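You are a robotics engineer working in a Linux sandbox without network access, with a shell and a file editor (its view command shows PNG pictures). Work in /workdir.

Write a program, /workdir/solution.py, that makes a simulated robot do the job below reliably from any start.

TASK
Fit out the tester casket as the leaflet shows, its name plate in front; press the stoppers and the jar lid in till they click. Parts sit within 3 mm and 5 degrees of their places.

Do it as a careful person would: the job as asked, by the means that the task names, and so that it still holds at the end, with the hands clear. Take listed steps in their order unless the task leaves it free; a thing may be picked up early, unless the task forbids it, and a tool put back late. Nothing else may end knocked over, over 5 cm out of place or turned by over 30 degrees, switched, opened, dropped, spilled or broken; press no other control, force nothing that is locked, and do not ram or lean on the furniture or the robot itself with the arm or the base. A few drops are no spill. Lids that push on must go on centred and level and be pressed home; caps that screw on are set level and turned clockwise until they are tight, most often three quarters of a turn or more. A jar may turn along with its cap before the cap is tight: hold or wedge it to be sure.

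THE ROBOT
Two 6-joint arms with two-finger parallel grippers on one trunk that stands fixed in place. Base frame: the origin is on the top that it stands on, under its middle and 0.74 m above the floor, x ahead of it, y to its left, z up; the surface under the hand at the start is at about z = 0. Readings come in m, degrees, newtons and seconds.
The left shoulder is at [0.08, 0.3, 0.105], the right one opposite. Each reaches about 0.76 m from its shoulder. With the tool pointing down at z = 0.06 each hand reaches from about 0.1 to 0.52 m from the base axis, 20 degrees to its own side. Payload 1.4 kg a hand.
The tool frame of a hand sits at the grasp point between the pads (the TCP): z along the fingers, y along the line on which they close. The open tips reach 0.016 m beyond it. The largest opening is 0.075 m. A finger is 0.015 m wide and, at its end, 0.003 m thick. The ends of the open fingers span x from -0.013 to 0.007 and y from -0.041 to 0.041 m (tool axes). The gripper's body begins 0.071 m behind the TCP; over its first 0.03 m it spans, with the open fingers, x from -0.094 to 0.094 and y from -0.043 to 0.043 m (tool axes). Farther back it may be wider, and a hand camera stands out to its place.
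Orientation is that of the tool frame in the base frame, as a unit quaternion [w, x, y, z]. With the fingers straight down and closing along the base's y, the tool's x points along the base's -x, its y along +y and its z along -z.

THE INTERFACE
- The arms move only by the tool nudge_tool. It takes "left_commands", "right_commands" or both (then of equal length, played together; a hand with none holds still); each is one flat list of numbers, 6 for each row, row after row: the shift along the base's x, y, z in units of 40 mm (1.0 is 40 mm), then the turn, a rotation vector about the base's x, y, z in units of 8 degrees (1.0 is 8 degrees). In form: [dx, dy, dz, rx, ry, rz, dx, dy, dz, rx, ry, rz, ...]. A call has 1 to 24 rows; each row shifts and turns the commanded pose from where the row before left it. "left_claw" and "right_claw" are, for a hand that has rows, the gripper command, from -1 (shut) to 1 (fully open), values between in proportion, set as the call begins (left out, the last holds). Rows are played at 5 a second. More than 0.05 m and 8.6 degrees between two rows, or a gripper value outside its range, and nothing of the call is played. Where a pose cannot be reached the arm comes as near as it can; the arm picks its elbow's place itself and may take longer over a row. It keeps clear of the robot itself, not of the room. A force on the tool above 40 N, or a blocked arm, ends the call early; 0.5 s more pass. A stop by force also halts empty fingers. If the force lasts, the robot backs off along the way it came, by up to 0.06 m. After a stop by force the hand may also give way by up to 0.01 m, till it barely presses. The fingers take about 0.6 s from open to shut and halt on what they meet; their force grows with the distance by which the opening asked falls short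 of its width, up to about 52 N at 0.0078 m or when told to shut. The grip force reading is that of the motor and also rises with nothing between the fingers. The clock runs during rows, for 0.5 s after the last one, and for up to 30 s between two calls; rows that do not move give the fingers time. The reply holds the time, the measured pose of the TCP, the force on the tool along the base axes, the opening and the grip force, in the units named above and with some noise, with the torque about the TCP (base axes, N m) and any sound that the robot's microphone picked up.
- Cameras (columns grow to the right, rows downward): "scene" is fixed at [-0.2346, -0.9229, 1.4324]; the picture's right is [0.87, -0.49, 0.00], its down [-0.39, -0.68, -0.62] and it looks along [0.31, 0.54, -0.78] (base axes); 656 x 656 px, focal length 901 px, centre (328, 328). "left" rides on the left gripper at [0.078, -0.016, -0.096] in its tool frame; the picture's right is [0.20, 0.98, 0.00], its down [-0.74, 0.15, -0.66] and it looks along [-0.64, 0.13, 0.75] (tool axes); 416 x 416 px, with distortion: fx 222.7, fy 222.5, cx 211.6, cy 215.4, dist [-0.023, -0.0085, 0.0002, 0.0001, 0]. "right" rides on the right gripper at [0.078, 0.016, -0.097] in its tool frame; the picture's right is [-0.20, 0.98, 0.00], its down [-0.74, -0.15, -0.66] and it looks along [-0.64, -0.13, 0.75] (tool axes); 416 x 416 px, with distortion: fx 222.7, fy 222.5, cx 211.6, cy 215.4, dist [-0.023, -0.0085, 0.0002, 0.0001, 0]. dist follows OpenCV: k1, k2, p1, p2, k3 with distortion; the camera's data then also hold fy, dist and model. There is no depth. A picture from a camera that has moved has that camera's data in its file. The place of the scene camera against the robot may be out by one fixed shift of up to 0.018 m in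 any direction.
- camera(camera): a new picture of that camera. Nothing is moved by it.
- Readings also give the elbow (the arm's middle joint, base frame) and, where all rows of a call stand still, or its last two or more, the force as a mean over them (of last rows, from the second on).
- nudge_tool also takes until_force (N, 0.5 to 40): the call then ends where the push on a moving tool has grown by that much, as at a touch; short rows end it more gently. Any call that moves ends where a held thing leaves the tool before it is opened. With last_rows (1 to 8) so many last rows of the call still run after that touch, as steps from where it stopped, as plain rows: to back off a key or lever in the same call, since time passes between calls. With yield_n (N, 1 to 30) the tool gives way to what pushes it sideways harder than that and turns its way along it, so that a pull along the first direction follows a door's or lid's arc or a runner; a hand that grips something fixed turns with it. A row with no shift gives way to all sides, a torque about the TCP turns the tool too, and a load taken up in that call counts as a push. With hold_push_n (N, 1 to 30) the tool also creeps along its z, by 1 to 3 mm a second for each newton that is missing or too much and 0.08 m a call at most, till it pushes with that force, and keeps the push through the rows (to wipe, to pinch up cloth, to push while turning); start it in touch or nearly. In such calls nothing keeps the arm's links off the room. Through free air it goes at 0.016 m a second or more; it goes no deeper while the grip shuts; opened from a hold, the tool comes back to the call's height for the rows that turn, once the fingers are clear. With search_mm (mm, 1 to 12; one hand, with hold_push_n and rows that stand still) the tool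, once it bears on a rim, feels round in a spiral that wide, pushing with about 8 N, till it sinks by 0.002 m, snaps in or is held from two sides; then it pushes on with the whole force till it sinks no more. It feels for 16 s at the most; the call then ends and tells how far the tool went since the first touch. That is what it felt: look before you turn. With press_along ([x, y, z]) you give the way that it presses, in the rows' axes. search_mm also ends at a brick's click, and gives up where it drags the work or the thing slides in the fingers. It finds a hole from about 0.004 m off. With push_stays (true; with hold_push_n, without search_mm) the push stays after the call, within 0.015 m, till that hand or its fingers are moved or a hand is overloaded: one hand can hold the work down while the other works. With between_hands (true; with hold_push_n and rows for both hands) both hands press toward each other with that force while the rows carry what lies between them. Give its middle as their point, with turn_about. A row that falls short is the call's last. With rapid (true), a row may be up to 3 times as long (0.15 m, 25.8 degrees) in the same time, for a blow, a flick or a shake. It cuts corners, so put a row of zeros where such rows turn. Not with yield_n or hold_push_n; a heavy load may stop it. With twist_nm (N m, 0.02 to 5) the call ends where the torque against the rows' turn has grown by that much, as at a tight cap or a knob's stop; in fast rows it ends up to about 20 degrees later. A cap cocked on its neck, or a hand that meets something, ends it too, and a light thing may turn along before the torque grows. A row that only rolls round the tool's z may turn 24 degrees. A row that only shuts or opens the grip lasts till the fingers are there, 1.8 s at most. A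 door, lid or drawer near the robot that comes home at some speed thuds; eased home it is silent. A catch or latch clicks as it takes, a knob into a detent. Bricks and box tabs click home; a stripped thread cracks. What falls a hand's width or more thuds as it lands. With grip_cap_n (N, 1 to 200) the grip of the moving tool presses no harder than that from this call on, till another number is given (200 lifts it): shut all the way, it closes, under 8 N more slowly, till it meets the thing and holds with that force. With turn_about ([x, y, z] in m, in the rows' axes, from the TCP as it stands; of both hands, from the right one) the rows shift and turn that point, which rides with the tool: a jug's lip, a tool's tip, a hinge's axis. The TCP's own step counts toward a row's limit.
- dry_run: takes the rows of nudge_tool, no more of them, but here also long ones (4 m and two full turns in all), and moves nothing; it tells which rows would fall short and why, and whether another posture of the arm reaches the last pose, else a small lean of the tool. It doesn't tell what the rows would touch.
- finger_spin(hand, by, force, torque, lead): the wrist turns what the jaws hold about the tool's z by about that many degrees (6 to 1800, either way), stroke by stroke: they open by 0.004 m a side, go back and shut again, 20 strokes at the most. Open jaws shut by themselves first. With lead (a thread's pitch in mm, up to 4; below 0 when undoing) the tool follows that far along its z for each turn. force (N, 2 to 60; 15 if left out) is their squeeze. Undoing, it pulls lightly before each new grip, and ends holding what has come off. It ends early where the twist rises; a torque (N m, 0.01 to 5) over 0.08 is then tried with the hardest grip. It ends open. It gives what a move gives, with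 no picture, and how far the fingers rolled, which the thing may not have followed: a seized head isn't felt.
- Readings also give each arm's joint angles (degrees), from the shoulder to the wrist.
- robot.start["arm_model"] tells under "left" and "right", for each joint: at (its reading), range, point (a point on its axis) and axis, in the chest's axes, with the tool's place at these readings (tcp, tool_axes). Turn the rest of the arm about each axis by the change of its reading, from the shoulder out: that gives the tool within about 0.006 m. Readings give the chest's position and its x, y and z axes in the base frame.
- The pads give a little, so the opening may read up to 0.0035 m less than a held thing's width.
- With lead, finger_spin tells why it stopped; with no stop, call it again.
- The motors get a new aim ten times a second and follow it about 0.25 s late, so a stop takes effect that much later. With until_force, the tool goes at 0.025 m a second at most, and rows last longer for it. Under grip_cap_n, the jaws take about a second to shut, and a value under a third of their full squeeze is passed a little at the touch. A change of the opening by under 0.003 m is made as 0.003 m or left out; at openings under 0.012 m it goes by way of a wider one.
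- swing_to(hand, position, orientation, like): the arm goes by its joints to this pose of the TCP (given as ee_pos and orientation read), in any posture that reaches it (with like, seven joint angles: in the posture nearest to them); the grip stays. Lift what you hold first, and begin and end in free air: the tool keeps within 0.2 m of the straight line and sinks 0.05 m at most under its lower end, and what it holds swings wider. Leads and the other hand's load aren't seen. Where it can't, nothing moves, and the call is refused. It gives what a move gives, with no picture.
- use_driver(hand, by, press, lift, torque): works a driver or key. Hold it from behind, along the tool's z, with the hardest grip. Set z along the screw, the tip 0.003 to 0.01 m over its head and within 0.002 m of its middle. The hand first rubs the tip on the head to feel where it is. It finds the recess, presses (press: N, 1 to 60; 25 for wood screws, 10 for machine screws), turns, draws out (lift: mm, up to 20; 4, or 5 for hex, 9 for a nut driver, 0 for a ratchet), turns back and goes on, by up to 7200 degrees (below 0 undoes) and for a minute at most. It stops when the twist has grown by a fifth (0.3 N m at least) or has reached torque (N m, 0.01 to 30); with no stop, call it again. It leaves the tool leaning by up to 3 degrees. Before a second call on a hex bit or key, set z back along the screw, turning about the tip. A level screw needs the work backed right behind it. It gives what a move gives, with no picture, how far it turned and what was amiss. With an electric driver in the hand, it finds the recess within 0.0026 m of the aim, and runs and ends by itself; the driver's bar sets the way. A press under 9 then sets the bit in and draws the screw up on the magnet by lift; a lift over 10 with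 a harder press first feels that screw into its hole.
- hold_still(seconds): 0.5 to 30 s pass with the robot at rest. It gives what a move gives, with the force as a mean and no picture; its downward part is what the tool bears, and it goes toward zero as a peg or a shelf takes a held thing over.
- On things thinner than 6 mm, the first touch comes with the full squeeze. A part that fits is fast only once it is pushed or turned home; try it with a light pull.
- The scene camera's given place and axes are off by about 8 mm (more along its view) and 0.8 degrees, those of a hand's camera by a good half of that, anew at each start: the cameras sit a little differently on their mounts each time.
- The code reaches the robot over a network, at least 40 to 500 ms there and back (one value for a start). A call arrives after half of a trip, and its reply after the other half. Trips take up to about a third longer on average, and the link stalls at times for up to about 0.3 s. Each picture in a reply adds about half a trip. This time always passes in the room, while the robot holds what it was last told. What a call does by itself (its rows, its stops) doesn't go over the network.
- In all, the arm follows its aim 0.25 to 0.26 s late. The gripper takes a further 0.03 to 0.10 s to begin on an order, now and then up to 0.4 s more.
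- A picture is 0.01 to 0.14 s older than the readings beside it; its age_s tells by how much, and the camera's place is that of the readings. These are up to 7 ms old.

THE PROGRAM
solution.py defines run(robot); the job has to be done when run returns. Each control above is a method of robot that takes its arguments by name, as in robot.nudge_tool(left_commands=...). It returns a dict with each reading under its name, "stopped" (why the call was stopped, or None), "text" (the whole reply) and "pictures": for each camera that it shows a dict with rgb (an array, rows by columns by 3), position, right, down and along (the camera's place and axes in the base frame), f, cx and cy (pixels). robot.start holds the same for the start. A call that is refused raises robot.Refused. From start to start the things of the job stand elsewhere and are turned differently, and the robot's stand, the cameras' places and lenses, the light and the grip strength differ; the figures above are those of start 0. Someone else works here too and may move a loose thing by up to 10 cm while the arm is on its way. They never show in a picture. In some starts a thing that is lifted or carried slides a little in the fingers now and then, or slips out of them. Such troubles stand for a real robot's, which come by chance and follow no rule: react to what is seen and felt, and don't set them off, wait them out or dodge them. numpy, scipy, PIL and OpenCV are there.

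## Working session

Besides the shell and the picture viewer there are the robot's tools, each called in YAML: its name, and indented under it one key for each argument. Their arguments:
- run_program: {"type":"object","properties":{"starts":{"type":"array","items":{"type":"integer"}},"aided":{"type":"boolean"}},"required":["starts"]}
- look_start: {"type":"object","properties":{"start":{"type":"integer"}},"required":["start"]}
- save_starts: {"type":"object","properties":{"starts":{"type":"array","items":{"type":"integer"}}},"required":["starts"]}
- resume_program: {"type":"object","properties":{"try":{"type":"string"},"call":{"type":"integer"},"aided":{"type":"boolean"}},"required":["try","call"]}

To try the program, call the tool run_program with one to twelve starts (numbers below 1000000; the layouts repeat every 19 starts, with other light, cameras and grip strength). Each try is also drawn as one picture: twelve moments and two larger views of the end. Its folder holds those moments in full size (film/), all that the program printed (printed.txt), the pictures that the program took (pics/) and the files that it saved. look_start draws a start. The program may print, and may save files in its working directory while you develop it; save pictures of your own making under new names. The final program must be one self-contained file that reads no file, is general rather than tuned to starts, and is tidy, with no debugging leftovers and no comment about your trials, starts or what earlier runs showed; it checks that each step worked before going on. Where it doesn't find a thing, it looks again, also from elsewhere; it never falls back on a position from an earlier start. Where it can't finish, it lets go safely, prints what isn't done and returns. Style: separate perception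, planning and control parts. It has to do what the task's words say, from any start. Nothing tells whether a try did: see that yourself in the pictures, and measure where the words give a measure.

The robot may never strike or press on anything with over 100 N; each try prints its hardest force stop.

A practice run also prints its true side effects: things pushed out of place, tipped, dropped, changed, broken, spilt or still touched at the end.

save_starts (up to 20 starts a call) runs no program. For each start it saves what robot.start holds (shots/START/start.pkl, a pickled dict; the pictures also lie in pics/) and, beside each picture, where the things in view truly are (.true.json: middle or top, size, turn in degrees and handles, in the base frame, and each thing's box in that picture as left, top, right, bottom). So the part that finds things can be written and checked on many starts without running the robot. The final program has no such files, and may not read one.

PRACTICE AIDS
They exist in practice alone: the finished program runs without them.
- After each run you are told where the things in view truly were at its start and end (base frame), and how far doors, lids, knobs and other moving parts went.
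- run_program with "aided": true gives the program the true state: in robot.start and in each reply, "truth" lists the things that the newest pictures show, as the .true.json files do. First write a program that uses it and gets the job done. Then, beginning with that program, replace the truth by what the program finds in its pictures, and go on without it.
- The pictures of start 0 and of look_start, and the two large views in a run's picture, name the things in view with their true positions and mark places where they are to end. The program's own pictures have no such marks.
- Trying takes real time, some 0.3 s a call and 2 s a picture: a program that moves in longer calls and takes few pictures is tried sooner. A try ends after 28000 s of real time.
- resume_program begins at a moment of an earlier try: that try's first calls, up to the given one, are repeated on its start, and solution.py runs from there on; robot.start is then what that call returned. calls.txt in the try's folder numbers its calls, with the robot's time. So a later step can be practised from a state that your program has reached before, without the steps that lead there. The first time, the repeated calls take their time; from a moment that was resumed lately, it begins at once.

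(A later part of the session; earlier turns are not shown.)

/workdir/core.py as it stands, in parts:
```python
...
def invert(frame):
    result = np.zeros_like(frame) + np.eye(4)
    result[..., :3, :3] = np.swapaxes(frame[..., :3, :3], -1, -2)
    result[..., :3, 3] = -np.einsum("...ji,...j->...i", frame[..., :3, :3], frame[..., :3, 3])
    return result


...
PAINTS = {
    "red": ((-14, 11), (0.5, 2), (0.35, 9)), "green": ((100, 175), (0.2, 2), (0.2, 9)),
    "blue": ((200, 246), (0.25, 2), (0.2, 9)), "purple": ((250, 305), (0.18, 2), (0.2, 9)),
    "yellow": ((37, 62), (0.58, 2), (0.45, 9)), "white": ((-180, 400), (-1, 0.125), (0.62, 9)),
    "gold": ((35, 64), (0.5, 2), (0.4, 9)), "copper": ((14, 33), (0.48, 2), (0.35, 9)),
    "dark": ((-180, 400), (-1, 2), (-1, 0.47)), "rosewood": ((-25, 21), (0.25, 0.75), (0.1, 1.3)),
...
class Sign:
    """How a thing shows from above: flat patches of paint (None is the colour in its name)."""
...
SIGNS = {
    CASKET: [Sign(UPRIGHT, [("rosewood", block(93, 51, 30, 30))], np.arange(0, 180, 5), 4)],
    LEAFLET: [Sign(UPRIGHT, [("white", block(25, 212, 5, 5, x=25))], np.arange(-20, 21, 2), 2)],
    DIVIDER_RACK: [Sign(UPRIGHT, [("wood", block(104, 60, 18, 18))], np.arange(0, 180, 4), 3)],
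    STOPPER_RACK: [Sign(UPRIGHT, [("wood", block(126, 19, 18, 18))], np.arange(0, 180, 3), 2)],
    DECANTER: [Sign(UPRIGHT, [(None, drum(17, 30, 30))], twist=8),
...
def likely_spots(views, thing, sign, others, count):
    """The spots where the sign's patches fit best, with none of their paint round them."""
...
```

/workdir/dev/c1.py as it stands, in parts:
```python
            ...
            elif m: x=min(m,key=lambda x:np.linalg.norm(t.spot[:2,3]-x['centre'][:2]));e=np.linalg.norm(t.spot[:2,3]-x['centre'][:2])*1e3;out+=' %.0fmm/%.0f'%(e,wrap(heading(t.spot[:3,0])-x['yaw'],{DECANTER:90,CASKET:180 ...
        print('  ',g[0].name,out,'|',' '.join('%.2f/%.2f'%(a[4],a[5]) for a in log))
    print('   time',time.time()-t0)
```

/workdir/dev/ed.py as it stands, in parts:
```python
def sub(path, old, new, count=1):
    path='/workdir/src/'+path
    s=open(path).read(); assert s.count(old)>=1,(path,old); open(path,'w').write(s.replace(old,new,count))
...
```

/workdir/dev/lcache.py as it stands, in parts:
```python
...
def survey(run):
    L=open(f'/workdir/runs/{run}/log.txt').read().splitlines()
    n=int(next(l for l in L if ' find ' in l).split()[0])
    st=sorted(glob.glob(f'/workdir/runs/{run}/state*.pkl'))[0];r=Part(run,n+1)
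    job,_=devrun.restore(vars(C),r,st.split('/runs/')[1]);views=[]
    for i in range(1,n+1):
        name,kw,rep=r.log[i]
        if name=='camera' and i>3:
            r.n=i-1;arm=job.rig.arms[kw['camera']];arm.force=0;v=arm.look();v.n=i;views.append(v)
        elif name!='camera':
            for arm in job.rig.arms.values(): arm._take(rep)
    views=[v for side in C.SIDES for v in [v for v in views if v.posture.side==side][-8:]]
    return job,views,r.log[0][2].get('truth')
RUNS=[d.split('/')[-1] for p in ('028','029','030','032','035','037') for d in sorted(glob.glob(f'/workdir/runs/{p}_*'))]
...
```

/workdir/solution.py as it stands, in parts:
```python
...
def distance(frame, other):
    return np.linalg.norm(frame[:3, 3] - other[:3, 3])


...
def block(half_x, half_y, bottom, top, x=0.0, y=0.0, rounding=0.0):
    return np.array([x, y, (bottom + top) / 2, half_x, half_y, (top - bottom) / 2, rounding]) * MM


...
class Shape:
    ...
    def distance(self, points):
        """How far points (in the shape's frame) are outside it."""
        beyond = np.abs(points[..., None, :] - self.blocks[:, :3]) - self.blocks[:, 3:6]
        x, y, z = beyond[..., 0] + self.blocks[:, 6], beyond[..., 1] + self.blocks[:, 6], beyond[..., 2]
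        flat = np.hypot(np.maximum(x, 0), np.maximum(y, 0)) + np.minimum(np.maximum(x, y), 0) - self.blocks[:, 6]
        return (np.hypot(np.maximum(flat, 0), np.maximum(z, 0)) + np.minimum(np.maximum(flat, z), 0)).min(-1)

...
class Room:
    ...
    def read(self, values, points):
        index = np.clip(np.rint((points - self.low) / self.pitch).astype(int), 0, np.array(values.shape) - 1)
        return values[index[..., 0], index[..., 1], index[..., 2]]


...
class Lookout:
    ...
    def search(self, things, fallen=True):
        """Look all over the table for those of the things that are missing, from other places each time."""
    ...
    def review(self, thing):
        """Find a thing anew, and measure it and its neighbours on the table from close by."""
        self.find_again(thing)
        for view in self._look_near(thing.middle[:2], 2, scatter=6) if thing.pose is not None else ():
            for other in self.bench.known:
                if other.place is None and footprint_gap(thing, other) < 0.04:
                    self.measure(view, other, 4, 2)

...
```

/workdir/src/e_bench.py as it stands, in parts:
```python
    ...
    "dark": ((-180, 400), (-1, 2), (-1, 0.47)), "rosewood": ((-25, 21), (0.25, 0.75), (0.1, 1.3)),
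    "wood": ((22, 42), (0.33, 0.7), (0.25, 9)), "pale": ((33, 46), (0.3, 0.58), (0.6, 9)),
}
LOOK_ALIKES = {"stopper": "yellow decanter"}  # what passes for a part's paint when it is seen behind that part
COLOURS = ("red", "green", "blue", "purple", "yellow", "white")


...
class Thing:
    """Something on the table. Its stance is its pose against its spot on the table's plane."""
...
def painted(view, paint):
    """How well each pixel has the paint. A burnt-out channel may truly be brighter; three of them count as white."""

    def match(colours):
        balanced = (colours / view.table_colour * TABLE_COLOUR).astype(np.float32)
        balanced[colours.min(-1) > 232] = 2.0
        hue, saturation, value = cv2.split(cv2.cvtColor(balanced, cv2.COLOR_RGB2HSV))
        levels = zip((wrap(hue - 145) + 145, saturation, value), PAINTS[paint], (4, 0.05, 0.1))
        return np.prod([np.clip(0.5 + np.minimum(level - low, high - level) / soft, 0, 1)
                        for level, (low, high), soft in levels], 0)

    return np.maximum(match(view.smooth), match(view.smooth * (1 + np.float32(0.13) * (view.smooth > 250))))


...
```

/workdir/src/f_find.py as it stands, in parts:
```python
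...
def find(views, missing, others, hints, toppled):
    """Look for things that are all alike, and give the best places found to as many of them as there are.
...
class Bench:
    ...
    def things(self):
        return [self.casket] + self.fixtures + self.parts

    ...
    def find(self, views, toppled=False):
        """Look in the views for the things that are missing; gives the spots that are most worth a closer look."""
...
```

```bash
cd /workdir; cat src/q_job.py; grep -n "leaflet\|LEAFLET" src/*.py
```

```text
# ======================================================================================
# Control: the job
# ======================================================================================


class Job:
    """Goes through the leaflet, and picks up again after a mishap."""

    HEADROOM = 20 * MM

    def __init__(self, robot):
        self.rig = Rig(robot)
        self.bench, self.planner = self.rig.bench, self.rig.planner
        self.lookout = Lookout(self.rig)
        self.hands = Hands(self.rig, self.lookout)
        self.put_in, self.clicked = {}, set()

    def _next_move(self, things, goal, rise, eager):
        """A carry for the first of the things that has one. If none has, they are measured anew for the next try."""
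        for thing in things:
            with contextlib.suppress(Stuck):
                return self.planner.plan(thing, goal, rise, eager)
        for thing in things:
            self.lookout.review(thing)
        raise Stuck(f"no way to carry the {things[0].name}" if things else "a part was not found")

    def _take_for(self, things, goal, rise=RISE):
        """Get one of the things in hand in a grasp that suits the goal, by way of the table if need be."""
        stops = 0
        for _ in range(10):
            self.lookout.search(things if all(thing.pose is None for thing in things) else [])
            move = self._next_move([thing for thing in things if thing.pose is not None], goal, rise, eager=stops > 0)
            note("plan", move.thing.name, move.side, move.cost, move.stance is None, "tilt", move.grasp.tilt, move.grasp.cost, move.thing.pose[:2, 3], move.end[:2, 3])  # DEV
            if self.hands.take(move):
                self.hands.lift(self.planner.lift_of(move.thing))
                if move.stance is None or goal is None:
                    return move
                self.hands.set_down(move)
                things, stops = [move.thing] + [thing for thing in things if thing is not move.thing], stops + 1
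        raise Trouble(f"the {things[0].name} was not picked up")

    def place_casket(self):
        """Stand the casket between the arms with its name plate to the robot."""
        note("STEP", "casket", self)  # DEV
        casket = self.bench.casket
        spot, in_the_way = self.planner.casket_spot()
        for thing in in_the_way:
            self.hands.set_down(self._take_for([thing], None))
        self.hands.set_down(self._take_for([casket], spot))
        self.lookout.face_plate([view for _ in self.lookout.both_sides() for view in self.lookout.calibrate(4)])
        miss = to_twist(invert(spot) @ casket.pose)
        note("casket", miss / np.repeat([MM, DEG], 3))  # DEV
        if np.linalg.norm(miss[:2]) > 0.03 or abs(miss[5]) > 4 * DEG:
            raise Trouble("the casket did not come to stand right")
        self.planner.reserved.clear()

    def _goal(self, step):
        goal = self.bench.goal(step)
        if goal is None:
            raise Trouble(f"the {step.host} is not in")
        return goal

    def _look_over(self, step, height, twin):
        """Carry the held part over its place, drawn back so as not to hide a host; measure casket, host and grip."""
        rig, hold, host = self.rig, self.rig.hold, self.bench.fitted(step.host)
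        for _ in range(3):
            over = upwards(height) @ self._goal(step) @ twin @ hold.grip
            tools = [over @ at(0, 0, -back) for back in (45, 25) if host]
            tool = next((tool for tool in tools if rig.can_pass([tool], rig.arm.opening, hold.thing)), over)
            self.hands.carry(tool @ invert(hold.grip))
            view = rig.look()
            self.lookout.measure_grip(view)
            if not self.lookout.measure(view, self.bench.casket, 3, 1.5):
                self.lookout.find_again(self.bench.casket)
            elif host and not self.lookout.measure(view, host, 1.0, 1) and self.lookout.unseen([host]):
                raise Stuck(f"the {host.name} is not in its cell")
            else:
                pose = self._goal(step) @ twin
                if hold.bumped and not rig.can_pass([pose @ hold.grip], rig.arm.opening, hold.thing):
                    raise Stuck(f"the {hold.thing.name} sits askew in the hand")
                if host:
                    self.hands.carry(upwards(height) @ pose)
                return pose
        raise Trouble("the casket was not seen")

    def _bring_in(self, step, height, twin):
        """Work the held part into its opening, with a new look after each miss; gives how far it stands proud."""
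        for left in reversed(range(4)):
            try:
                pose = self._look_over(step, height, twin)
                if step.host:
                    with self._listening(step):
                        return max(step.mouth - self.hands.plug(pose, step.mouth, step.beside), 0.0)
                self.hands.seat(pose) if step.part in CELLS else Slotting(self.rig, pose).run()
                return 0.0
            except Trouble as trouble:
                note("TROUBLE", trouble)  # DEV
                holding = self.hands.still_holding()
                if not holding and np.linalg.norm((self.rig.held_pose - self._goal(step))[:2, 3]) < 10 * MM:
                    return step.mouth - 2.5 * MM if step.host else 0.0
                if isinstance(trouble, Stuck) or not (holding and left):
                    raise
                self.hands.back_off()

    @contextlib.contextmanager
    def _listening(self, step):
        """Take note if the step's part clicks home meanwhile."""
        arm, before = self.rig.arm, len(self.rig.arm.sounds)
        try:
            yield
        finally:
            if arm.clicked(before):
                self.clicked.add(step)

    def _count_in(self, step, part, proud=0.0):
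        part.pose, part.fallen = upwards(proud) @ self._goal(step), False
        part.stance = upwards(step.place[2, 3] + (FLOOR + proud if step.host else 0))
        part.place, self.put_in[step] = invert(self.bench.casket.pose) @ part.pose, part

    def _leave_in(self, step, proud):
        """Let go of the held part, which may stand proud of its place, and see that it is there."""
        part = self.rig.hold.thing
        self.hands.let_go()
        self._count_in(step, part, proud)
        if self.lookout.unseen([part]):
            self.lookout.find_again(part)
            raise Trouble(f"the {step} is not where it was put")
        note("in", str(step), to_twist(invert(self._goal(step)) @ part.pose)[:3] / MM)  # DEV

    def _press_home(self, step):
        """Take the part from above and press it in. One that stays on the rim counts as loose again."""
        part = self.put_in[step]
        move = self.planner.regrip(part)
        note("regrip", move.side, move.cost, move.grasp.tilt)  # DEV
        if not self.hands.take(move):
            raise Trouble(f"the {step} was not taken hold of")
        with self._listening(step):
            proud = self.hands.press(upwards(self._goal(step)[2, 3] - part.pose[2, 3]) @ part.pose @ move.twins[0])
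        if step not in self.clicked:
            part.place = part.place if proud < step.mouth - Hands.SUNK else None
            raise Trouble(f"the {step} did not click home")
        self._leave_in(step, 0.0)

    def fit(self, step):
        note("STEP", step, self)  # DEV
        for part in self.bench.loose(step.part):
            upright = part.pose is not None and tilt_of(part.pose) < 6
            if upright and distance(part.pose, self._goal(step)) < Bench.IN_PLACE:
                self._count_in(step, part, step.catch * (step not in self.clicked))
        if step not in self.put_in:
            self.clicked.discard(step)
            height = step.mouth + self.HEADROOM
            caught = upwards(step.catch) @ self._goal(step)
            move = self._take_for(self.bench.loose(step.part), caught, height - step.catch)
            self._leave_in(step, self._bring_in(step, height, move.twins[1]))
        if step.host and step not in self.clicked:
            self._press_home(step)

    def open_steps(self):
        """The steps that are not done, or have come undone."""
        self.put_in = {step: part for step, part in self.put_in.items() if part.place is not None}
        return [step for step in STEPS if step not in self.put_in or (step.host and step not in self.clicked)]

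    def inspect(self):
        """Check the parts that stand out of the casket uncovered, and find those that have gone from there."""
        covered = {step.host for step in self.put_in}
        parts = [part for step, part in self.put_in.items()
                 if part.place is not None and (step.host or step.part in CELLS) and part.name not in covered]
        if parts:
            self.lookout.look_at(self.bench.casket.pose[:2, 3], Lookout.NEAR)
            for part in self.lookout.unseen(parts):
                self.lookout.find_again(part)

    def fit_out(self):
        """Take the open steps in their order, and look at the result."""
        while self.open_steps():
            self.fit(self.open_steps()[0])
        note("STEP", "last look", self)  # DEV
        self.inspect()
        if self.open_steps():
            raise Trouble(f"the {self.open_steps()[0]} has come out")

    def _empty_hand(self):
        """Get the hand empty and clear, and learn where what it held has got to."""
        hold = self.rig.hold
        if hold is None:
            self.hands.back_off()
        elif hold.thing.place is not None:
            self.hands.let_go()
        elif self.hands.still_holding():
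            self.hands.back_off()
            self.hands.set_down(self.planner.put_away(hold.move))
        else:
            hold.thing.pose = self.rig.held_pose
            self.hands.let_go()
            self.lookout.find_again(hold.thing)

    def _persist(self, action, attempts):
        for attempt in range(attempts):
            try:
                if attempt:
                    self._empty_hand()
                    self.inspect()
                return action()
            except Trouble as trouble:
                note("TROUBLE", trouble)  # DEV
                if attempt == attempts - 1:
                    raise

    def carry_on(self):
        stages = [("finding the parts", self.lookout.get_bearings, 3),
                  ("name plate to the front", self.place_casket, 5),
                  ("the last look", self.fit_out, 20)]
        try:
            while stages:
                self._persist(*stages[0][1:])
                del stages[0]
            print("Done: the casket is fitted out, and the stoppers and the lid have clicked.")
        except Trouble as trouble:
            undone = [name for name, *_ in stages[:-1]] + ([str(step) for step in self.open_steps()] or [stages[-1][0]])
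            print(f"Stopped: {trouble}. Not done: {', '.join(undone)}.")
        for action in (self._empty_hand, self._empty_hand, self.hands.let_go):
            with contextlib.suppress(Trouble):
                if self.rig.hold:
                    action()
        with contextlib.suppress(Trouble):
            self.rig.park()


def run(robot):
    Job(robot).carry_on()
src/a_base.py:1:"""Fit out the tester casket as its leaflet shows, name plate towards the robot.
src/b_shapes.py:143:LEAFLET = Shape([block(80 - 0.29 * low, 215, low, high, x=80 + 0.29 * low)
src/b_shapes.py:154:BEFORE_LEAFLET = Shape([block(200, 420, 0, 400, x=650)])
src/b_shapes.py:181:# Geometry: the leaflet's plan, for a casket whose name plate is on its -y side
src/b_shapes.py:187:    """One step of the leaflet: which part goes where, against the casket or against the part that it closes."""
src/f_find.py:27:    LEAFLET: [Sign(UPRIGHT, [("white", block(25, 212, 5, 5, x=25))], np.arange(-20, 21, 2), 2)],
src/f_find.py:210:        self.casket, self.leaflet = Thing("casket", CASKET), Thing("leaflet", LEAFLET)
src/f_find.py:212:        self.fixtures = [self.leaflet, self.divider_rack, self.stopper_rack]
src/h_grasp.py:129:        rooms += [(OVER_TABLE, UPRIGHT)] * wary + [(BEFORE_LEAFLET, UPRIGHT)] * (self.bench.leaflet.pose is None)
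src/q_job.py:7:    """Goes through the leaflet, and picks up again after a mishap."""
```

```bash
cd /workdir; cat src/n_rig.py | sed -n 150,330p; cat dev/fl.py dev/lf.py; nproc; free -g
```

```text
    def _take_bearing(self, view, before):
        """Calibrate on the casket in the view. Where it is not as it was, it becomes a new landmark."""
        calibration, posture, fit = self.calibration, view.posture, NO_FIT
        contents = [part for part in self.bench.parts if part.place is not None]
        others = [thing for thing in self.bench.besides(self.bench.casket) if thing.place is None] + self.bench.stands
        if self.landmark is not None:
            expected = calibration.place(self.landmark)
            model = casket_model(view, facing_like(expected, before), contents, others)
            fit = free_fit(view, model, expected, calibration.uncertainty(posture, self.landmark))
        if fit.support < 0.8 or fit.count < 120:
            anywhere = spot_casket(view, before, contents, others)
            fit = max(fit, anywhere, key=lambda fit: fit.support * (fit.count >= 120))
        note("sight", posture.side, fit.support, fit.count)  # DEV
        if fit.support < 0.72 or fit.count < 120:
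            return False
        seen = invert(view.pose) @ fit.pose
        note("surprise", calibration.surprise(posture, self.landmark, seen, fit.information)) if self.landmark is not None else 0  # DEV
        if self.landmark is None or calibration.surprise(posture, self.landmark, seen, fit.information) > 7:
            self.landmark = calibration.add_landmark(fit.pose)
        calibration.observe(posture, self.landmark, seen, fit.information)
        self.bench.move_casket(facing_like(calibration.place(self.landmark), before))
        return True

    def find_casket(self):
        """Look for the casket with the working arm, first round where it was."""
        before = self.bench.casket.pose
        spots = np.vstack([([0.38, 0] if before is None else before[:2, 3]) + self.AROUND,
                           self.SURVEY * [1, SIDES[self.rig.arm.side]]])
        self.bench.move_casket(None)
        try:
            for spot in spots:
                view = self.look_at(spot, self.FAR)
                if view and self._take_bearing(view, before):
                    return
            raise Trouble("the casket was not found")
        except Trouble:
            self.bench.move_casket(before)
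            raise

    def calibrate(self, count=6):
        """Look at the casket from postures that are as unlike as may be; gives the views of it where it now is."""
        self.find_casket()
        views, postures = [], []
        while len(views) < count and len(postures) < 3 * count:
            spot, landmark = self.bench.casket.pose[:2, 3], self.landmark
            view = self.look_closely(spot, np.array(postures))
            if view is None:
                break
            if len(postures) % 3 == 0:
                self._sight_fingers(view)
            postures.append(view.posture.angles)
            if self._take_bearing(view, self.bench.casket.pose):
                views.append(view)
            else:
                self.find_casket()
            if self.landmark is not landmark:
                views.clear()
        return views

    def face_plate(self, views):
        """Turn the casket's frame so that the name plate is on its -y side, looking further while there is doubt."""
        casket, postures = self.bench.casket, []
        for _ in range(8):
            evidence = plate_evidence(self.refresh(views), casket, self.bench.known)
            if abs(evidence) > 0.5:
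                return self.bench.move_casket(casket.pose @ turn("z", 180 * (evidence < 0)))
            views = views + list(filter(None, [self.look_at(casket.pose[:2, 3], self.FAR, np.array(postures))]))
            postures.append(self.rig.arm.angles)
        raise Trouble("the name plate was not seen")

    def get_bearings(self):
        """Park the right arm, calibrate both arms, and find all things."""
        self.rig.use("left")
        views, close = [], {}
        for _ in self.both_sides():
            seen = self.calibrate()
            close.setdefault(self.landmark[0], []).extend(seen)
            views += self.survey()
        self.bench.find(self.refresh(views))
        self.face_plate(close[self.landmark[0]])
        self.search(self.bench.missing, fallen=False)

    def _look_round(self, spots, distances, scatter=0.0):
        return list(filter(None, [self.look_at(spot, distances, scatter=scatter) for spot in spots]))

    def _look_near(self, spot, count, scatter):
        """Close views round a spot, by the hand on its side if the working one is free."""
        if abs(spot[1]) > 0.08 and not self.rig.hold:
            self.rig.use("left" if spot[1] > 0 else "right")
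        return self._look_round(spot + 0.3 * self.AROUND[:count], self.NEAR, scatter)

    def _find(self, views, toppled=False):
        """Look in the views for what is missing, and go closer where its colour gives a lead."""
        for spot in self.bench.find(views, toppled):
            if self.bench.missing:
                self.bench.find(self._look_near(spot, 3, scatter=6), toppled)

    def _find_fallen(self, thing, views, middle, reach):
        """Look in the views for a part that may lie anyhow, and go closer to make sure of it."""
        others = self.bench.known + self.bench.stands
        for score, guess in fallen_guesses(views, thing, others, middle, reach)[:2]:
            if score < 0.3:
                break
            close = self._look_near(guess.middle[:2], 5, scatter=12)
            for score, guess in fallen_guesses(close, thing, others, guess.middle[:2], 0.03)[:1]:
                if score > 0.5:
                    thing.pose, thing.fallen = guess.pose, True
                    thing.stance = invert(shift(guess.middle * [1, 1, 0])) @ guess.pose
                    return

    def search(self, things, fallen=True):
        """Look all over the table for those of the things that are missing, from other places each time."""
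        for _ in range(2):
            if any(thing.pose is None for thing in things):
                views = [view for _ in self.both_sides() for view in self.survey(scatter=10)]
                self._find(views)
                for thing in [thing for thing in things if thing.pose is None and fallen][:2]:
                    self._find_fallen(thing, views, np.array([0.3, 0]), 0.6)

    def find_again(self, thing):
        """Find a thing that is not where it was."""
        note("LOST", thing.name, thing.pose[:3, 3])  # DEV
        if thing is self.bench.casket:
            return self.find_casket()
        spot, thing.pose, thing.place = thing.middle[:2], None, None
        views = self._look_round(spot + self.AROUND, self.FAR)
        self._find(views, toppled=True)
        if thing.pose is None:
            self._find_fallen(thing, views, spot, 0.2)
        self.search([thing])
        note("FOUND", thing.name, thing.pose is not None and thing.middle, thing.pose is not None and thing.pose[:3, 2], thing.fallen)  # DEV

    def review(self, thing):
        """Find a thing anew, and measure it and its neighbours on the table from close by."""
        self.find_again(thing)
        for view in self._look_near(thing.middle[:2], 2, scatter=6) if thing.pose is not None else ():
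            for other in self.bench.known:
                if other.place is None and footprint_gap(thing, other) < 0.04:
                    self.measure(view, other, 4, 2)

    def _fit(self, view, thing, slack, twist):
        fit = measure(view, thing, self.bench.known + self.bench.stands, slack, twist)
        note("measure", thing.name, fit.support, fit.tint, fit.count, (fit.pose - thing.pose)[:3, 3] / MM, to_twist(invert(thing.pose) @ fit.pose)[3:] / DEG)  # DEV
        if fit.holds and thing is self.bench.casket:
            self.bench.move_casket(fit.pose)
        elif fit.holds:
            thing.pose = fit.pose
            thing.place = None if thing.place is None else invert(self.bench.casket.pose) @ fit.pose
        return fit

    def measure(self, view, thing, slack, twist):
        """Correct the thing's pose from the view, if it shows there."""
        return self._fit(view, thing, slack, twist).holds

    def unseen(self, parts):
        """Those of the parts that are not in the casket as believed; it looks from elsewhere while there is doubt."""
        evidence, view = dict.fromkeys(parts, 0.0), self.rig.look()
        for looks in range(1, 5):
            if view and self.measure(view, self.bench.casket, 2, 1):
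                for part in parts:
                    gain = presence(part, self._fit(view, part, 1.2, 2))
                    evidence[part] = gain if gain > 0.15 else evidence[part] + gain
            elif looks == 2:
                self.find_casket()
            parts = [part for part in parts if evidence[part] < 0.15]
            if not parts or looks == 4:
                break
            view = self.look_at(parts[looks % len(parts)].middle[:2], self.NEAR, scatter=4 * looks)
        return [part for part in parts if evidence[part] < -0.1]

    def measure_grip(self, view):
        """Correct the grip from the view."""
        hold, tool = self.rig.hold, self.rig.arm.tool
        thing, pinch = hold.thing, hold.move.grasp.pinch
        thing.pose = tool @ invert(hold.closed_on)
        fit = measure_held(view, thing, self.bench.known, pinch, 6 if hold.bumped else 0.4)
        note("grip", thing.name, fit.support, fit.tint, fit.count, to_twist(invert(pinch) @ invert(fit.pose) @ thing.pose @ pinch) / np.repeat([MM, DEG], 3))  # DEV
        thing.pose, hold.grip = fit.pose, invert(fit.pose) @ tool
"""helpers: load(run, a, b) -> (job state before call a, views between the calls) with the current core"""
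import sys,os,glob,time;sys.path[:0]=['/workdir','/workdir/dev']
import numpy as np,rec,devrun,core as C
from show import grid,crop
np.set_printoptions(precision=2,suppress=True,linewidth=200)
C.note=lambda *a:print(' '.join(map(devrun.fmt,a)))
import functools
Replay=functools.lru_cache(1)(rec.Replay)
def load(run,a,b,state=None):
    r=Replay(run);st=sorted(p for p in glob.glob(f'/workdir/runs/{run}/state*.pkl') if int(p[-8:-4])<=(state or a))[-1]
    job,_=devrun.restore(vars(C),r,st.split('/runs/')[1]);views=[];truth=None
    for i in range(1,b+1):
        n,kw,rep=r.log[i];truth=rep.get('truth') or truth
        if n=='camera' and i>=a:
            r.n=i-1;arm=job.rig.arms[kw['camera']];arm.force=0;v=arm.look();v.n=i;views.append(v)
        elif i>=a-8 and n!='camera':
            for arm in job.rig.arms.values(): arm._take(rep)
    return job,views,truth
def draw(views,thing,others,n=4,size=220):
    return [crop(v,[(v.project(C.apply(thing.pose,C.model_of(v,thing,others)(thing.pose)[:,:3])),(0,255,0))],size,str(v.n)) for v in C.best_views(views,thing,others,n)]
from fl import *
import cv2
job,views,truth=load('037_start193',1,74,148)
print(job.bench.leaflet.pose,[t.name for t in job.bench.missing],[a.table_colour for a in job.rig.arms.values()])
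V=[v for v in views if (v.pose[:3,2]@C.unit(np.array([.55,0,0])-v.eye)>0.6)]
print([v.n for v in views],[v.n for v in V])
job.lookout.refresh(views)
print(C.likely_spots(views,job.bench.leaflet,C.SIGNS[C.LEAFLET][0],[],4))
sel=[v for v in views if v.n in map(int,sys.argv[1:])] or V[::max(1,len(V)//4)][:4]
ims=[cv2.resize(v.rgb[::-1,::-1].copy(),(260,260),interpolation=cv2.INTER_AREA) for v in sel]+[cv2.resize(np.repeat((255*C.painted(v,'white')[::-1,::-1,None]).astype(np.uint8),3,2),(260,260),interpolation=cv2.INTER_AREA) for v in sel]
print([v.n for v in sel]);grid(ims,len(sel))
2
               total        used        free      shared  buff/cache   available
Mem:               3           0           3           0           0           3
Swap:              0           0           0
```

```bash
cd /workdir; export OMP_NUM_THREADS=1 OPENBLAS_NUM_THREADS=1
cat > dev/lb.py <<'E'
from lcache import *
orig=C.painted
def painted(view,paint):
    if isinstance(paint,tuple): return np.max([orig(view,p) for p in paint],0)
    return orig(view,paint)
C.painted=painted
C.PAINTS.update(b12=((-180,400),(-1,.3),(1.2,9)),b13=((-180,400),(-1,.3),(1.3,9)),p2=((-180,400),(-1,.19),(1.15,9)),w2=((-180,400),(-1,.16),(.62,9)))
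alts=['white','w2','b12','b13','p2',('white','b12'),('white','b13'),('white','p2')]
print(alts)
k=int(sys.argv[1])
for run in RUNS[k::2]:
    job,views,_=survey(run);pose=job.bench.leaflet.pose
    others=[job.bench.casket]+job.bench.stands
    out=[]
    for p in alts:
        s=C.Sign(C.UPRIGHT,[(p,C.SIGNS[C.LEAFLET][0].patches[0][1])],np.arange(-20,21,2),2)
        sp=C.likely_spots(views,job.bench.leaflet,s,others,4)
        if pose is None: out.append(' '.join('%.2f(%.2f,%.2f)'%(a,*b[:2,3]) for a,b in sp[:1]));continue
        good=[(i,a) for i,(a,b) in enumerate(sp) if abs((C.invert(pose)@b)[0,3])<.012 and abs((C.invert(pose)@b)[1,3])<.03]
        out.append('%.2f#%d'%(good[0][1],good[0][0]) if good else '  --  ')
    print(run[-3:],' | '.join(out),flush=True)
E
cd dev; (time python3 lb.py 0 > /tmp/lb0.txt) 2>&1 | grep real & python3 lb.py 1 > /tmp/lb1.txt; wait; cat /tmp/lb0.txt /tmp/lb1.txt | sort
```

```text
real	3m2.970s
115 0.40#0 | 0.41#0 |   --   |   --   | 0.35#0 | 0.41#0 | 0.40#0 | 0.40#0
119 0.42#0 | 0.44#0 |   --   |   --   | 0.29#2 | 0.43#0 | 0.42#0 | 0.42#0
132 0.42#0 | 0.43#0 |   --   |   --   | 0.31#0 | 0.42#0 | 0.42#0 | 0.42#0
133 0.43#0 | 0.43#0 |   --   |   --   | 0.26#0 | 0.43#0 | 0.43#0 | 0.43#0
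134 0.41#0 | 0.40#0 |   --   |   --   | 0.31#0 | 0.41#0 | 0.41#1 | 0.40#0
135 0.41#0 | 0.42#0 |   --   |   --   | 0.27#0 | 0.41#0 | 0.41#0 | 0.41#0
136 0.32#0 | 0.44#0 | 0.35#0 | 0.34#0 | 0.38#0 | 0.42#0 | 0.43#0 | 0.44#0
137 0.42#0 | 0.42#0 |   --   |   --   | 0.28#0 | 0.42#0 | 0.42#0 | 0.42#0
138 0.43#0 | 0.45#0 |   --   |   --   | 0.27#0 | 0.43#0 | 0.43#0 | 0.43#0
138 0.44#0 | 0.46#0 |   --   |   --   | 0.27#0 | 0.44#0 | 0.44#0 | 0.44#0
139 0.43#0 | 0.43#0 | 0.32#0 | 0.37#0 | 0.41#0 | 0.33#0 | 0.40#0 | 0.42#0
140 0.41#0 | 0.41#0 | 0.25#2 |   --   | 0.31#0 | 0.41#0 | 0.41#0 | 0.41#0
141 0.41#0 | 0.41#0 | 0.24#1 |   --   | 0.27#0 | 0.41#0 | 0.41#0 | 0.41#0
142 0.39#0 | 0.41#0 | 0.28#0 | 0.19#3 | 0.32#0 | 0.39#0 | 0.39#0 | 0.39#0
142 0.40#0 | 0.42#0 | 0.30#0 | 0.21#3 | 0.32#0 | 0.40#0 | 0.40#0 | 0.40#0
143 0.38#0 | 0.39#0 |   --   |   --   |   --   | 0.38#0 | 0.38#0 | 0.38#0
144 0.40#0 | 0.41#0 | 0.24#1 |   --   | 0.30#0 | 0.40#0 | 0.40#0 | 0.40#0
145 0.43#0 | 0.42#0 |   --   |   --   | 0.25#0 | 0.42#0 | 0.43#0 | 0.42#0
146 0.38#0 | 0.38#0 | 0.35#0 | 0.27#2 | 0.38#0 | 0.38#0 | 0.38#0 | 0.38#0
147 0.41#0 | 0.40#0 | 0.31#1 | 0.32#0 | 0.34#0 | 0.37#0 | 0.39#0 | 0.40#0
148 0.28#0 | 0.35#0 | 0.31#0 | 0.28#0 | 0.34#0 | 0.38#0 | 0.38#0 | 0.39#0
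149 0.39#0 | 0.40#0 |   --   |   --   |   --   | 0.39#0 | 0.39#0 | 0.39#0
150 0.44#0 | 0.45#0 | 0.25#0 |   --   | 0.31#0 | 0.44#0 | 0.44#0 | 0.44#0
151 0.41#0 | 0.43#0 | 0.26#2 |   --   | 0.31#0 | 0.41#0 | 0.41#0 | 0.41#0
152 0.43#0 | 0.44#0 |   --   |   --   | 0.22#0 | 0.43#0 | 0.43#0 | 0.43#0
153 0.40#0 | 0.40#0 | 0.30#3 |   --   | 0.34#1 | 0.40#0 | 0.40#0 | 0.40#0
153 0.40#0 | 0.41#0 |   --   |   --   | 0.32#2 | 0.40#0 | 0.40#0 | 0.40#0
154 0.42#0 | 0.42#0 |   --   |   --   | 0.29#0 | 0.42#0 | 0.42#0 | 0.42#0
155 0.43#0 | 0.43#0 | 0.35#0 | 0.33#0 | 0.37#0 | 0.41#0 | 0.42#0 | 0.43#0
156 0.44#0 | 0.45#0 | 0.32#0 |   --   | 0.35#0 | 0.44#0 | 0.44#0 | 0.44#0
157 0.40#0 | 0.41#0 |   --   |   --   | 0.27#0 | 0.40#0 | 0.40#0 | 0.40#0
158 0.45#0 | 0.46#0 | 0.38#0 | 0.30#0 | 0.40#0 | 0.45#0 | 0.45#0 | 0.45#0
159 0.42#0 | 0.43#0 | 0.27#2 |   --   | 0.31#0 | 0.42#0 | 0.42#0 | 0.42#0
160 0.41#0 | 0.39#0 |   --   |   --   | 0.26#0 | 0.41#0 | 0.41#0 | 0.41#0
161 0.43#0 | 0.44#0 | 0.32#0 | 0.21#0 | 0.35#0 | 0.43#0 | 0.43#0 | 0.43#0
162 0.42#0 | 0.41#0 | 0.27#2 | 0.27#0 | 0.29#1 | 0.41#0 | 0.42#0 | 0.42#0
163   --   |   --   | 0.26#1 |   --   | 0.32#0 |   --   |   --   |   --  
164 0.42#0 | 0.42#0 | 0.25#3 |   --   | 0.29#0 | 0.42#0 | 0.42#0 | 0.42#0
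165 0.39#0 | 0.38#0 | 0.33#1 |   --   | 0.36#0 | 0.39#0 | 0.39#0 | 0.39#0
166 0.39#0 | 0.39#0 | 0.30#2 |   --   | 0.34#0 | 0.39#0 | 0.39#0 | 0.39#0
173 0.42#0 | 0.44#0 | 0.27#3 |   --   | 0.33#0 | 0.42#0 | 0.42#0 | 0.42#0
177 0.46#0 | 0.47#0 | 0.43#0 | 0.38#0 | 0.44#0 | 0.46#0 | 0.46#0 | 0.45#0
178 0.42#0 | 0.42#0 | 0.36#0 |   --   | 0.39#0 | 0.42#0 | 0.42#0 | 0.42#0
179 0.39#0 | 0.28#2 | 0.28#3 |   --   | 0.31#0 | 0.39#0 | 0.39#0 | 0.39#0
180 0.43#0 | 0.43#0 | 0.36#0 | 0.36#0 | 0.39#0 | 0.41#0 | 0.41#0 | 0.42#0
181 0.41#0 | 0.41#0 | 0.28#0 |   --   | 0.32#0 | 0.41#0 | 0.41#0 | 0.41#0
182 0.40#0 | 0.41#0 | 0.28#0 | 0.27#0 | 0.33#0 | 0.38#0 | 0.39#0 | 0.41#0
183 0.40#0 | 0.40#0 |   --   |   --   |   --   | 0.40#0 | 0.40#0 | 0.40#0
184 0.40#0 | 0.39#0 | 0.35#0 | 0.30#1 | 0.37#0 | 0.39#0 | 0.40#0 | 0.39#0
185 0.39#0 | 0.39#0 | 0.31#3 |   --   | 0.34#0 | 0.39#0 | 0.39#0 | 0.39#0
193 0.22(0.64,0.05) | 0.30(0.54,0.08) | 0.33(0.54,0.08) | 0.32(0.55,0.08) | 0.34(0.54,0.08) | 0.39(0.54,0.08) | 0.39(0.54,0.08) | 0.39(0.54,0.08)
['white', 'w2', 'b12', 'b13', 'p2', ('white', 'b12'), ('white', 'b13'), ('white', 'p2')]
['white', 'w2', 'b12', 'b13', 'p2', ('white', 'b12'), ('white', 'b13'), ('white', 'p2')]
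```

```bash
cd /workdir/runs; for r in 028_* 029_* 030_* 032_* 035_* 037_*; do echo -n "${r:9} "; for k in "white decanter" "lid" "leaflet"; do grep " find $k" $r/log.txt | head -4 | awk '{printf "%s/%s ", $(NF-1),$NF}' ; echo -n " | "; done; echo; done; grep " find leaflet" 032_start163/log.txt; grep " find " 037_start193/log.txt | head -60
```

```text
115 0.68/0.90 0.61/0.34 0.36/0.00  | 0.87/0.81  | 0.40/1.00 0.34/0.95 0.32/0.97 0.30/0.83  | 
119 0.63/0.00 0.63/0.94 0.43/0.00 0.33/0.00  | 0.97/0.85 0.36/0.00  | 0.43/1.00 0.35/0.92  | 
132 0.69/0.90 0.45/0.00  | 0.67/0.85  | 0.41/1.00 0.36/0.89  | 
133 0.79/0.88 0.75/0.44 0.52/0.00  | 0.95/0.93  | 0.43/1.00 0.36/0.95  | 
134 0.75/0.52 0.67/0.90 0.31/0.00 0.30/0.00  | 0.91/0.95  | 0.40/0.97 0.34/0.94  | 
135 0.76/0.87 0.55/0.43 0.38/0.00 0.34/0.00  | 0.80/0.77 0.33/0.00 0.32/0.00  | 0.41/0.95 0.36/0.86  | 
136 0.80/0.44 0.60/0.87 0.42/0.37 0.37/0.00  | 0.99/0.92 0.46/0.50  | 0.32/1.00  | 
137 0.83/0.87 0.42/0.00 0.41/0.00 0.35/0.00  | 0.55/0.81 0.33/0.00 0.32/0.00  | 0.42/1.00 0.35/0.92  | 
138 0.64/0.00 0.56/0.78 0.49/0.00 0.31/0.00  | 0.96/0.87 0.49/0.00  | 0.42/0.98 0.36/0.92  | 
139 0.62/0.94 0.37/0.38 0.35/0.38 0.31/0.00  | 0.90/0.93  | 0.43/1.00 0.35/0.91  | 
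138 0.64/0.38 0.58/0.85 0.45/0.00 0.34/0.00  | 0.97/0.83 0.49/0.00  | 0.43/0.99 0.37/0.91  | 
140 0.73/0.92 0.42/0.00  | 0.95/0.88  | 0.41/0.99 0.33/0.97  | 
141 0.80/0.92 0.75/0.41 0.50/0.00  | 0.97/0.87 0.32/0.00  | 0.41/1.00 0.34/0.94  | 
142 0.83/0.00 0.76/0.87 0.53/0.00 0.42/0.00  | 0.99/0.87 0.53/0.00 0.39/0.00  | 0.40/0.97 0.35/0.92 0.30/0.45  | 
143 0.70/0.94 0.52/0.00 0.51/0.00 0.50/0.00  | 0.90/0.71 0.53/0.00 0.50/0.00 0.38/0.00  | 0.38/0.99 0.30/0.83 0.30/0.86  | 
144 0.68/0.94 0.47/0.00 0.31/0.00  | 0.95/0.84 0.66/0.00  | 0.40/0.97 0.32/0.93  | 
145 0.66/0.81 0.52/0.00 0.30/0.00  | 0.93/0.78 0.31/0.00  | 0.43/1.00 0.35/0.94 0.35/0.95  | 
146 0.67/0.89 0.49/0.00 0.33/0.00 0.29/0.00  | 0.95/0.95  | 0.38/0.99 0.32/0.83  | 
147 0.78/0.54 0.72/0.79  | 0.94/0.92  | 0.40/1.00 0.34/0.92  | 
148 0.42/0.54 0.37/0.00 0.31/0.00 0.31/0.00  | 0.55/0.85 0.32/0.00 0.30/0.00  |  | 
142 0.82/0.00 0.75/0.90 0.53/0.00 0.43/0.00  | 0.98/0.85 0.53/0.00 0.37/0.00  | 0.39/0.98 0.35/0.91 0.29/0.44  | 
149 0.69/0.88 0.62/0.39 0.34/0.00 0.33/0.00  | 0.97/0.87  | 0.39/1.00 0.33/0.93 0.31/0.86 0.31/0.89  | 
150 0.76/0.80 0.64/0.40 0.36/0.00 0.32/0.00  | 0.89/0.82  | 0.44/1.00 0.37/0.92  | 
151 0.74/0.85 0.48/0.00 0.36/0.00 0.68/0.94  | 0.70/0.75  | 0.40/1.00 0.35/0.94  | 
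152 0.78/0.37 0.76/0.92  | 0.95/0.89  | 0.43/0.97 0.37/0.77  | 
153 0.69/0.50 0.68/0.85 0.56/0.00 0.49/0.00  | 0.93/0.91 0.55/0.00 0.50/0.00 0.38/0.00  | 0.40/1.00 0.35/0.93 0.31/0.80 0.30/0.89  | 
154 0.75/0.91 0.54/0.38 0.46/0.00  | 0.83/0.77 0.36/0.00 0.33/0.00  | 0.42/0.97 0.37/0.86  | 
155 0.73/0.40 0.64/0.83 0.38/0.00 0.30/0.00  | 0.96/0.99  | 0.43/1.00 0.33/0.94  | 
156 0.73/0.83 0.43/0.00 0.30/0.00  | 0.65/0.58  | 0.44/0.98 0.37/0.92  | 
157 0.63/0.85 0.62/0.35 0.43/0.47 0.36/0.00  | 0.94/0.95 0.35/0.00  | 0.40/0.99 0.35/0.91  | 
153 0.67/0.45 0.66/0.88 0.55/0.00 0.49/0.00  | 0.93/0.87 0.54/0.00 0.53/0.00 0.36/0.00  | 0.39/1.00 0.33/0.88  | 
158 0.75/0.92 0.56/0.00 0.33/0.00  | 0.96/0.78  | 0.45/1.00 0.36/0.89  | 
159 0.71/0.92 0.55/0.37  | 0.98/0.87  | 0.42/0.99 0.35/0.94  | 
160 0.80/0.83 0.77/0.42 0.49/0.47 0.36/0.00  | 0.96/0.89 0.47/0.00 0.39/0.00  | 0.40/1.00 0.35/0.94  | 
161 0.83/0.95 0.78/0.49  | 0.95/0.92  | 0.43/0.98 0.36/0.92  | 
162 0.66/0.94 0.43/0.00 0.40/0.00 0.36/0.32  | 0.74/0.87 0.42/0.00 0.40/0.00  | 0.42/0.96 0.33/0.82 0.30/0.72  | 
163 0.73/0.90 0.45/0.00  | 0.95/0.84  | 0.41/1.00 0.35/0.94  | 
164 0.78/0.94 0.57/0.38  | 0.91/0.80  | 0.42/0.95 0.36/0.92  | 
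165 0.72/0.86 0.41/0.00 0.31/0.00 0.31/0.00  | 0.97/0.84  | 0.39/0.98 0.35/0.93 0.29/0.87  | 
166 0.77/0.44 0.73/0.84 0.33/0.00 0.30/0.00  | 0.90/0.94  | 0.39/1.00 0.32/0.88  | 
173 0.75/0.96 0.71/0.00 0.64/0.00 0.53/0.00  | 0.76/0.75 0.66/0.00 0.56/0.00 0.43/0.55  | 0.42/1.00 0.38/0.91  | 
177 0.69/0.84 0.47/0.00  | 0.93/0.75  | 0.46/1.00 0.39/0.91  | 
178 0.73/0.84 0.44/0.35 0.37/0.00  | 0.94/0.89  | 0.42/1.00 0.34/0.96  | 
179 0.83/0.82 0.75/0.47 0.45/0.00 0.38/0.00  | 0.95/0.97 0.30/0.00  | 0.39/1.00 0.33/0.95 0.30/0.83  | 
180 0.86/0.51 0.81/0.76 0.39/0.00 0.37/0.00  | 0.98/0.83  | 0.43/0.99 0.36/0.92  | 
181 0.75/0.89 0.37/0.00 0.35/0.00  | 0.92/0.88 0.30/0.00  | 0.41/0.98 0.33/0.89 0.33/0.85 0.31/0.58  | 
182 0.69/0.00 0.56/0.42 0.56/0.87 0.54/0.00  | 0.80/0.96 0.67/0.00 0.52/0.00 0.51/0.00  | 0.40/0.95 0.33/0.87 0.33/0.88  | 
183 0.67/0.80 0.55/0.34  | 0.86/0.86  | 0.40/0.99 0.33/0.88  | 
184 0.70/0.92 0.39/0.00 0.38/0.00 0.33/0.00  | 0.94/0.82  | 0.39/1.00 0.35/0.92  | 
185 0.74/0.91 0.74/0.38 0.40/0.00 0.34/0.00  | 0.91/0.87  | 0.39/1.00 0.33/0.87  | 
193 0.60/0.90 0.54/0.00 0.48/0.00 0.43/0.00  | 0.90/0.87 0.55/0.50 0.52/0.00 0.41/0.00  |  | 
68 find leaflet [0.545 -0.010] -6.98 0.41 1.00
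68 find leaflet [0.553 0.050] -7.02 0.35 0.94
74 find divider rack [0.433 -0.316] 88.36 0.90 0.82
74 find divider rack [0.390 -0.360] -0.70 0.44 0.45
74 find divider rack [0.387 -0.270] 178.78 0.42 0.52
74 find divider rack [0.264 -0.308] 90.20 0.30 0.48
74 find stopper rack [0.305 -0.331] 90.12 0.85 0.88
74 find long divider [0.481 -0.317] -91.96 0.67 0.92
74 find long divider [0.382 -0.055] 144.70 0.30 0.00
74 find short divider [0.434 -0.264] -91.66 1.00 0.90
74 find short divider [0.431 -0.368] -91.93 0.92 0.99
74 find short divider [0.384 -0.314] -91.79 1.00 0.97
74 find red decanter [0.547 0.354] -56.28 0.69 0.74
74 find red decanter [0.582 0.018] -1.45 0.37 0.46
74 find green decanter [0.244 -0.190] -10.67 0.78 0.74
74 find blue decanter [0.200 -0.013] -41.46 0.64 0.80
74 find purple decanter [0.285 0.197] 14.15 0.81 0.81
74 find purple decanter [0.554 0.015] 0.00 0.31 0.00
74 find yellow decanter [0.323 0.117] 11.89 0.74 0.87
74 find yellow decanter [0.551 -0.010] -17.76 0.53 0.42
74 find yellow decanter [0.524 -0.306] 0.00 0.31 0.00
74 find yellow decanter [0.524 -0.303] 0.00 0.31 0.00
74 find white decanter [0.143 0.109] -45.34 0.60 0.90
74 find white decanter [0.254 0.366] 0.00 0.54 0.00
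74 find white decanter [-0.049 0.462] 0.00 0.48 0.00
74 find white decanter [0.569 -0.099] 0.00 0.43 0.00
74 find jar [0.443 0.226] 0.00 0.85 0.85
74 find funnel [0.223 0.176] 0.00 0.79 0.81
74 find funnel [0.588 -0.050] -0.00 0.32 0.47
74 find lid [0.252 0.360] -0.00 0.90 0.87
74 find lid [0.551 0.162] -0.00 0.55 0.50
74 find lid [0.536 -0.105] 0.00 0.52 0.00
74 find lid [0.575 -0.090] 0.00 0.41 0.00
74 find stopper [0.216 -0.305] -97.84 0.89 0.78
74 find stopper [0.418 -0.477] -149.73 0.87 0.87
74 find stopper [0.546 -0.295] 100.31 0.81 0.85
74 find stopper [0.287 -0.477] -39.69 0.79 0.68
74 find stopper [0.357 -0.491] -69.12 0.73 0.82
74 find stopper [0.299 -0.518] 65.33 0.72 0.81
74 find stopper [0.398 -0.492] 45.00 0.49 0.00
74 find stopper [0.215 -0.310] 61.45 0.48 0.54
74 find stopper [0.368 -0.513] 135.00 0.47 0.00
74 find stopper [0.353 -0.513] 45.00 0.45 0.00
74 find stopper [0.301 -0.516] -127.96 0.42 0.44
74 find stopper [0.547 -0.293] -77.93 0.38 0.61
74 find stopper [0.533 -0.123] -135.00 0.33 0.00
74 find stopper [0.557 0.141] 135.00 0.33 0.00
74 find stopper [0.306 -0.436] 90.12 0.30 0.00
74 find stopper [0.306 -0.394] 90.12 0.30 0.00
74 find stopper [0.306 -0.352] 90.12 0.30 0.00
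74 find stopper [0.305 -0.310] 90.12 0.30 0.00
74 find stopper [0.305 -0.268] 90.12 0.30 0.00
74 find stopper [0.305 -0.226] 90.12 0.30 0.00
229 find long divider [0.482 -0.315] -91.65 0.93 0.66
229 find long divider [0.208 -0.021] -89.99 0.30 0.00
243 find long divider [0.481 -0.316] -91.74 0.30 0.98
243 find long divider [0.208 -0.021] -89.99 0.30 0.00
255 find long divider [0.480 -0.317] -91.97 0.30 0.99
255 find long divider [0.208 -0.021] -89.99 0.30 0.00
269 find long divider [0.481 -0.318] -91.92 0.30 0.98
269 find long divider [0.208 -0.021] -89.99 0.30 0.00
281 find long divider [0.481 -0.316] -91.88 0.30 0.97
```

```bash
cd /workdir; export OMP_NUM_THREADS=1 OPENBLAS_NUM_THREADS=1
python3 - <<'E'
import sys;sys.path.insert(0,'dev')
from ed import sub
sub('src/e_bench.py','''    "wood": ((22, 42), (0.33, 0.7), (0.25, 9)), "pale": ((33, 46), (0.3, 0.58), (0.6, 9)),
}
''','''    "wood": ((22, 42), (0.33, 0.7), (0.25, 9)), "pale": ((33, 46), (0.3, 0.58), (0.6, 9)),
    "sunlit white": ((-180, 400), (-1, 0.19), (1.15, 9)),
}
BLENDS = {"paper": ("white", "sunlit white")}  # paints that show as any of several others
''')
sub('src/e_bench.py','''three of them count as white."""

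    def match''','''three of them count as white."""
    if paint in BLENDS:
        return np.max([painted(view, part) for part in BLENDS[paint]], 0)

    def match''')
sub('src/f_find.py','''[("white", block(25, 212, 5, 5, x=25))]''','''[("paper", block(25, 212, 5, 5, x=25))]''')
sub('src/q_job.py','''        for thing in things:
            self.lookout.review(thing)
''','''        self.lookout.search(self.bench.fixtures, fallen=False)
        for thing in things:
            self.lookout.review(thing)
''')
E
cp solution.py /tmp/sol_keep.py; python3 build.py; cp dev/final_036.py solution.py
cat > dev/lb2.py <<'E'
from lcache import *
from dataclasses import replace
k=int(sys.argv[1]);orig=C.painted
def union(view,paint): return np.maximum(orig(view,'white'),orig(view,'sunlit white')) if paint in('white','paper') else orig(view,paint)
def plain(view,paint): return np.maximum(orig(view,'white'),orig(view,'sunlit white')) if paint=='paper' else orig(view,paint)
for run in RUNS[k::2]:
    job,views,truth=survey(run);b=job.bench;out=[]
    L=[];C.note=lambda *a:L.append(a)
    old=b.leaflet.pose;b.leaflet.pose=None;C.painted=plain
    C.find(views,[b.leaflet],[b.casket]+b.stands,[],False)
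    p=b.leaflet.pose
    out.append('leaflet %.2f/%.2f '%L[0][-2:]+('NONE' if p is None else 'new %s'%p[:2,3] if old is None else '%5.1f %5.1f'%tuple((C.invert(old)@p)[:2,3]*1e3)))
    lines=open(f'/workdir/runs/{run}/log.txt').read().splitlines()
    for name in('white decanter','lid'):
        t=next(t for t in b.parts if t.name==name);i=b.things.index(t)
        others=[o for o in b.things[:i] if o.pose is not None]+b.stands;old=t.pose
        for f in(plain,union):
            C.painted=f;L.clear();g=C.Thing(name,t.shape);C.find(views,[g],others,[],False)
            best=max(L,key=lambda a:a[-2]+1.5*a[-1]) if L else (0,0)
            out.append('%.2f/%.2f '%best[-2:]+('NONE' if g.pose is None else '?' if old is None else '%3.0f'%(1e3*C.distance(g.pose,old))))
    C.painted=orig
    print(run[-3:],' | '.join(out),flush=True)
E
cd dev; (time python3 lb2.py 0 > /tmp/lb0.txt) 2>&1 | grep real & python3 lb2.py 1 > /tmp/lb1.txt; wait; cat /tmp/lb0.txt /tmp/lb1.txt | sort
```

```text
real	0m5.650s
Traceback (most recent call last):
  File "<stdin>", line 3, in <module>
  File "/workdir/dev/ed.py", line 3, in sub
    s=open(path).read(); assert s.count(old)>=1,(path,old); open(path,'w').write(s.replace(old,new,count))
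      ~~~~^^^^^^
FileNotFoundError: [Errno 2] No such file or directory: '/workdir/src/src/e_bench.py'
Traceback (most recent call last):
  File "/workdir/dev/lb2.py", line 18, in <module>
    C.painted=f;L.clear();g=C.Thing(name,t.shape);C.find(views,[g],others,[],False)
                                                  ~~~~~~^^^^^^^^^^^^^^^^^^^^^^^^^^^
  File "/workdir/core.py", line 1039, in find
    for score, pose, stance, twist, stray in guesses(views, missing[0], others, 2 * len(missing) + 2, hints, toppled):
                                             ~~~~~~~^^^^^^^^^^^^^^^^^^^^^^^^^^^^^^^^^^^^^^^^^^^^^^^^^^^^^^^^^^^^^^^^^
  File "/workdir/core.py", line 1025, in guesses
    for score, spot in likely_spots(views, thing, sign, others, count):
                       ~~~~~~~~~~~~^^^^^^^^^^^^^^^^^^^^^^^^^^^^^^^^^^^
  File "/workdir/core.py", line 974, in likely_spots
    shares = paint_map(views, paint or thing.name.split()[0], patch[2], others)
  File "/workdir/core.py", line 965, in paint_map
    total[cells] += weight * view.lookup(painted(view, paint), pixels)
                                         ~~~~~~~^^^^^^^^^^^^^
  File "/workdir/dev/lb2.py", line 4, in union
    def union(view,paint): return np.maximum(orig(view,'white'),orig(view,'sunlit white')) if paint in('white','paper') else orig(view,paint)
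                                                                ~~~~^^^^^^^^^^^^^^^^^^^^^
  File "/workdir/core.py", line 850, in painted
    return np.maximum(match(view.smooth), match(view.smooth * (1 + np.float32(0.13) * (view.smooth > 250))))
                      ~~~~~^^^^^^^^^^^^^
  File "/workdir/core.py", line 846, in match
    levels = zip((wrap(hue - 145) + 145, saturation, value), PAINTS[paint], (4, 0.05, 0.1))
                                                             ~~~~~~^^^^^^^
KeyError: 'sunlit white'
```

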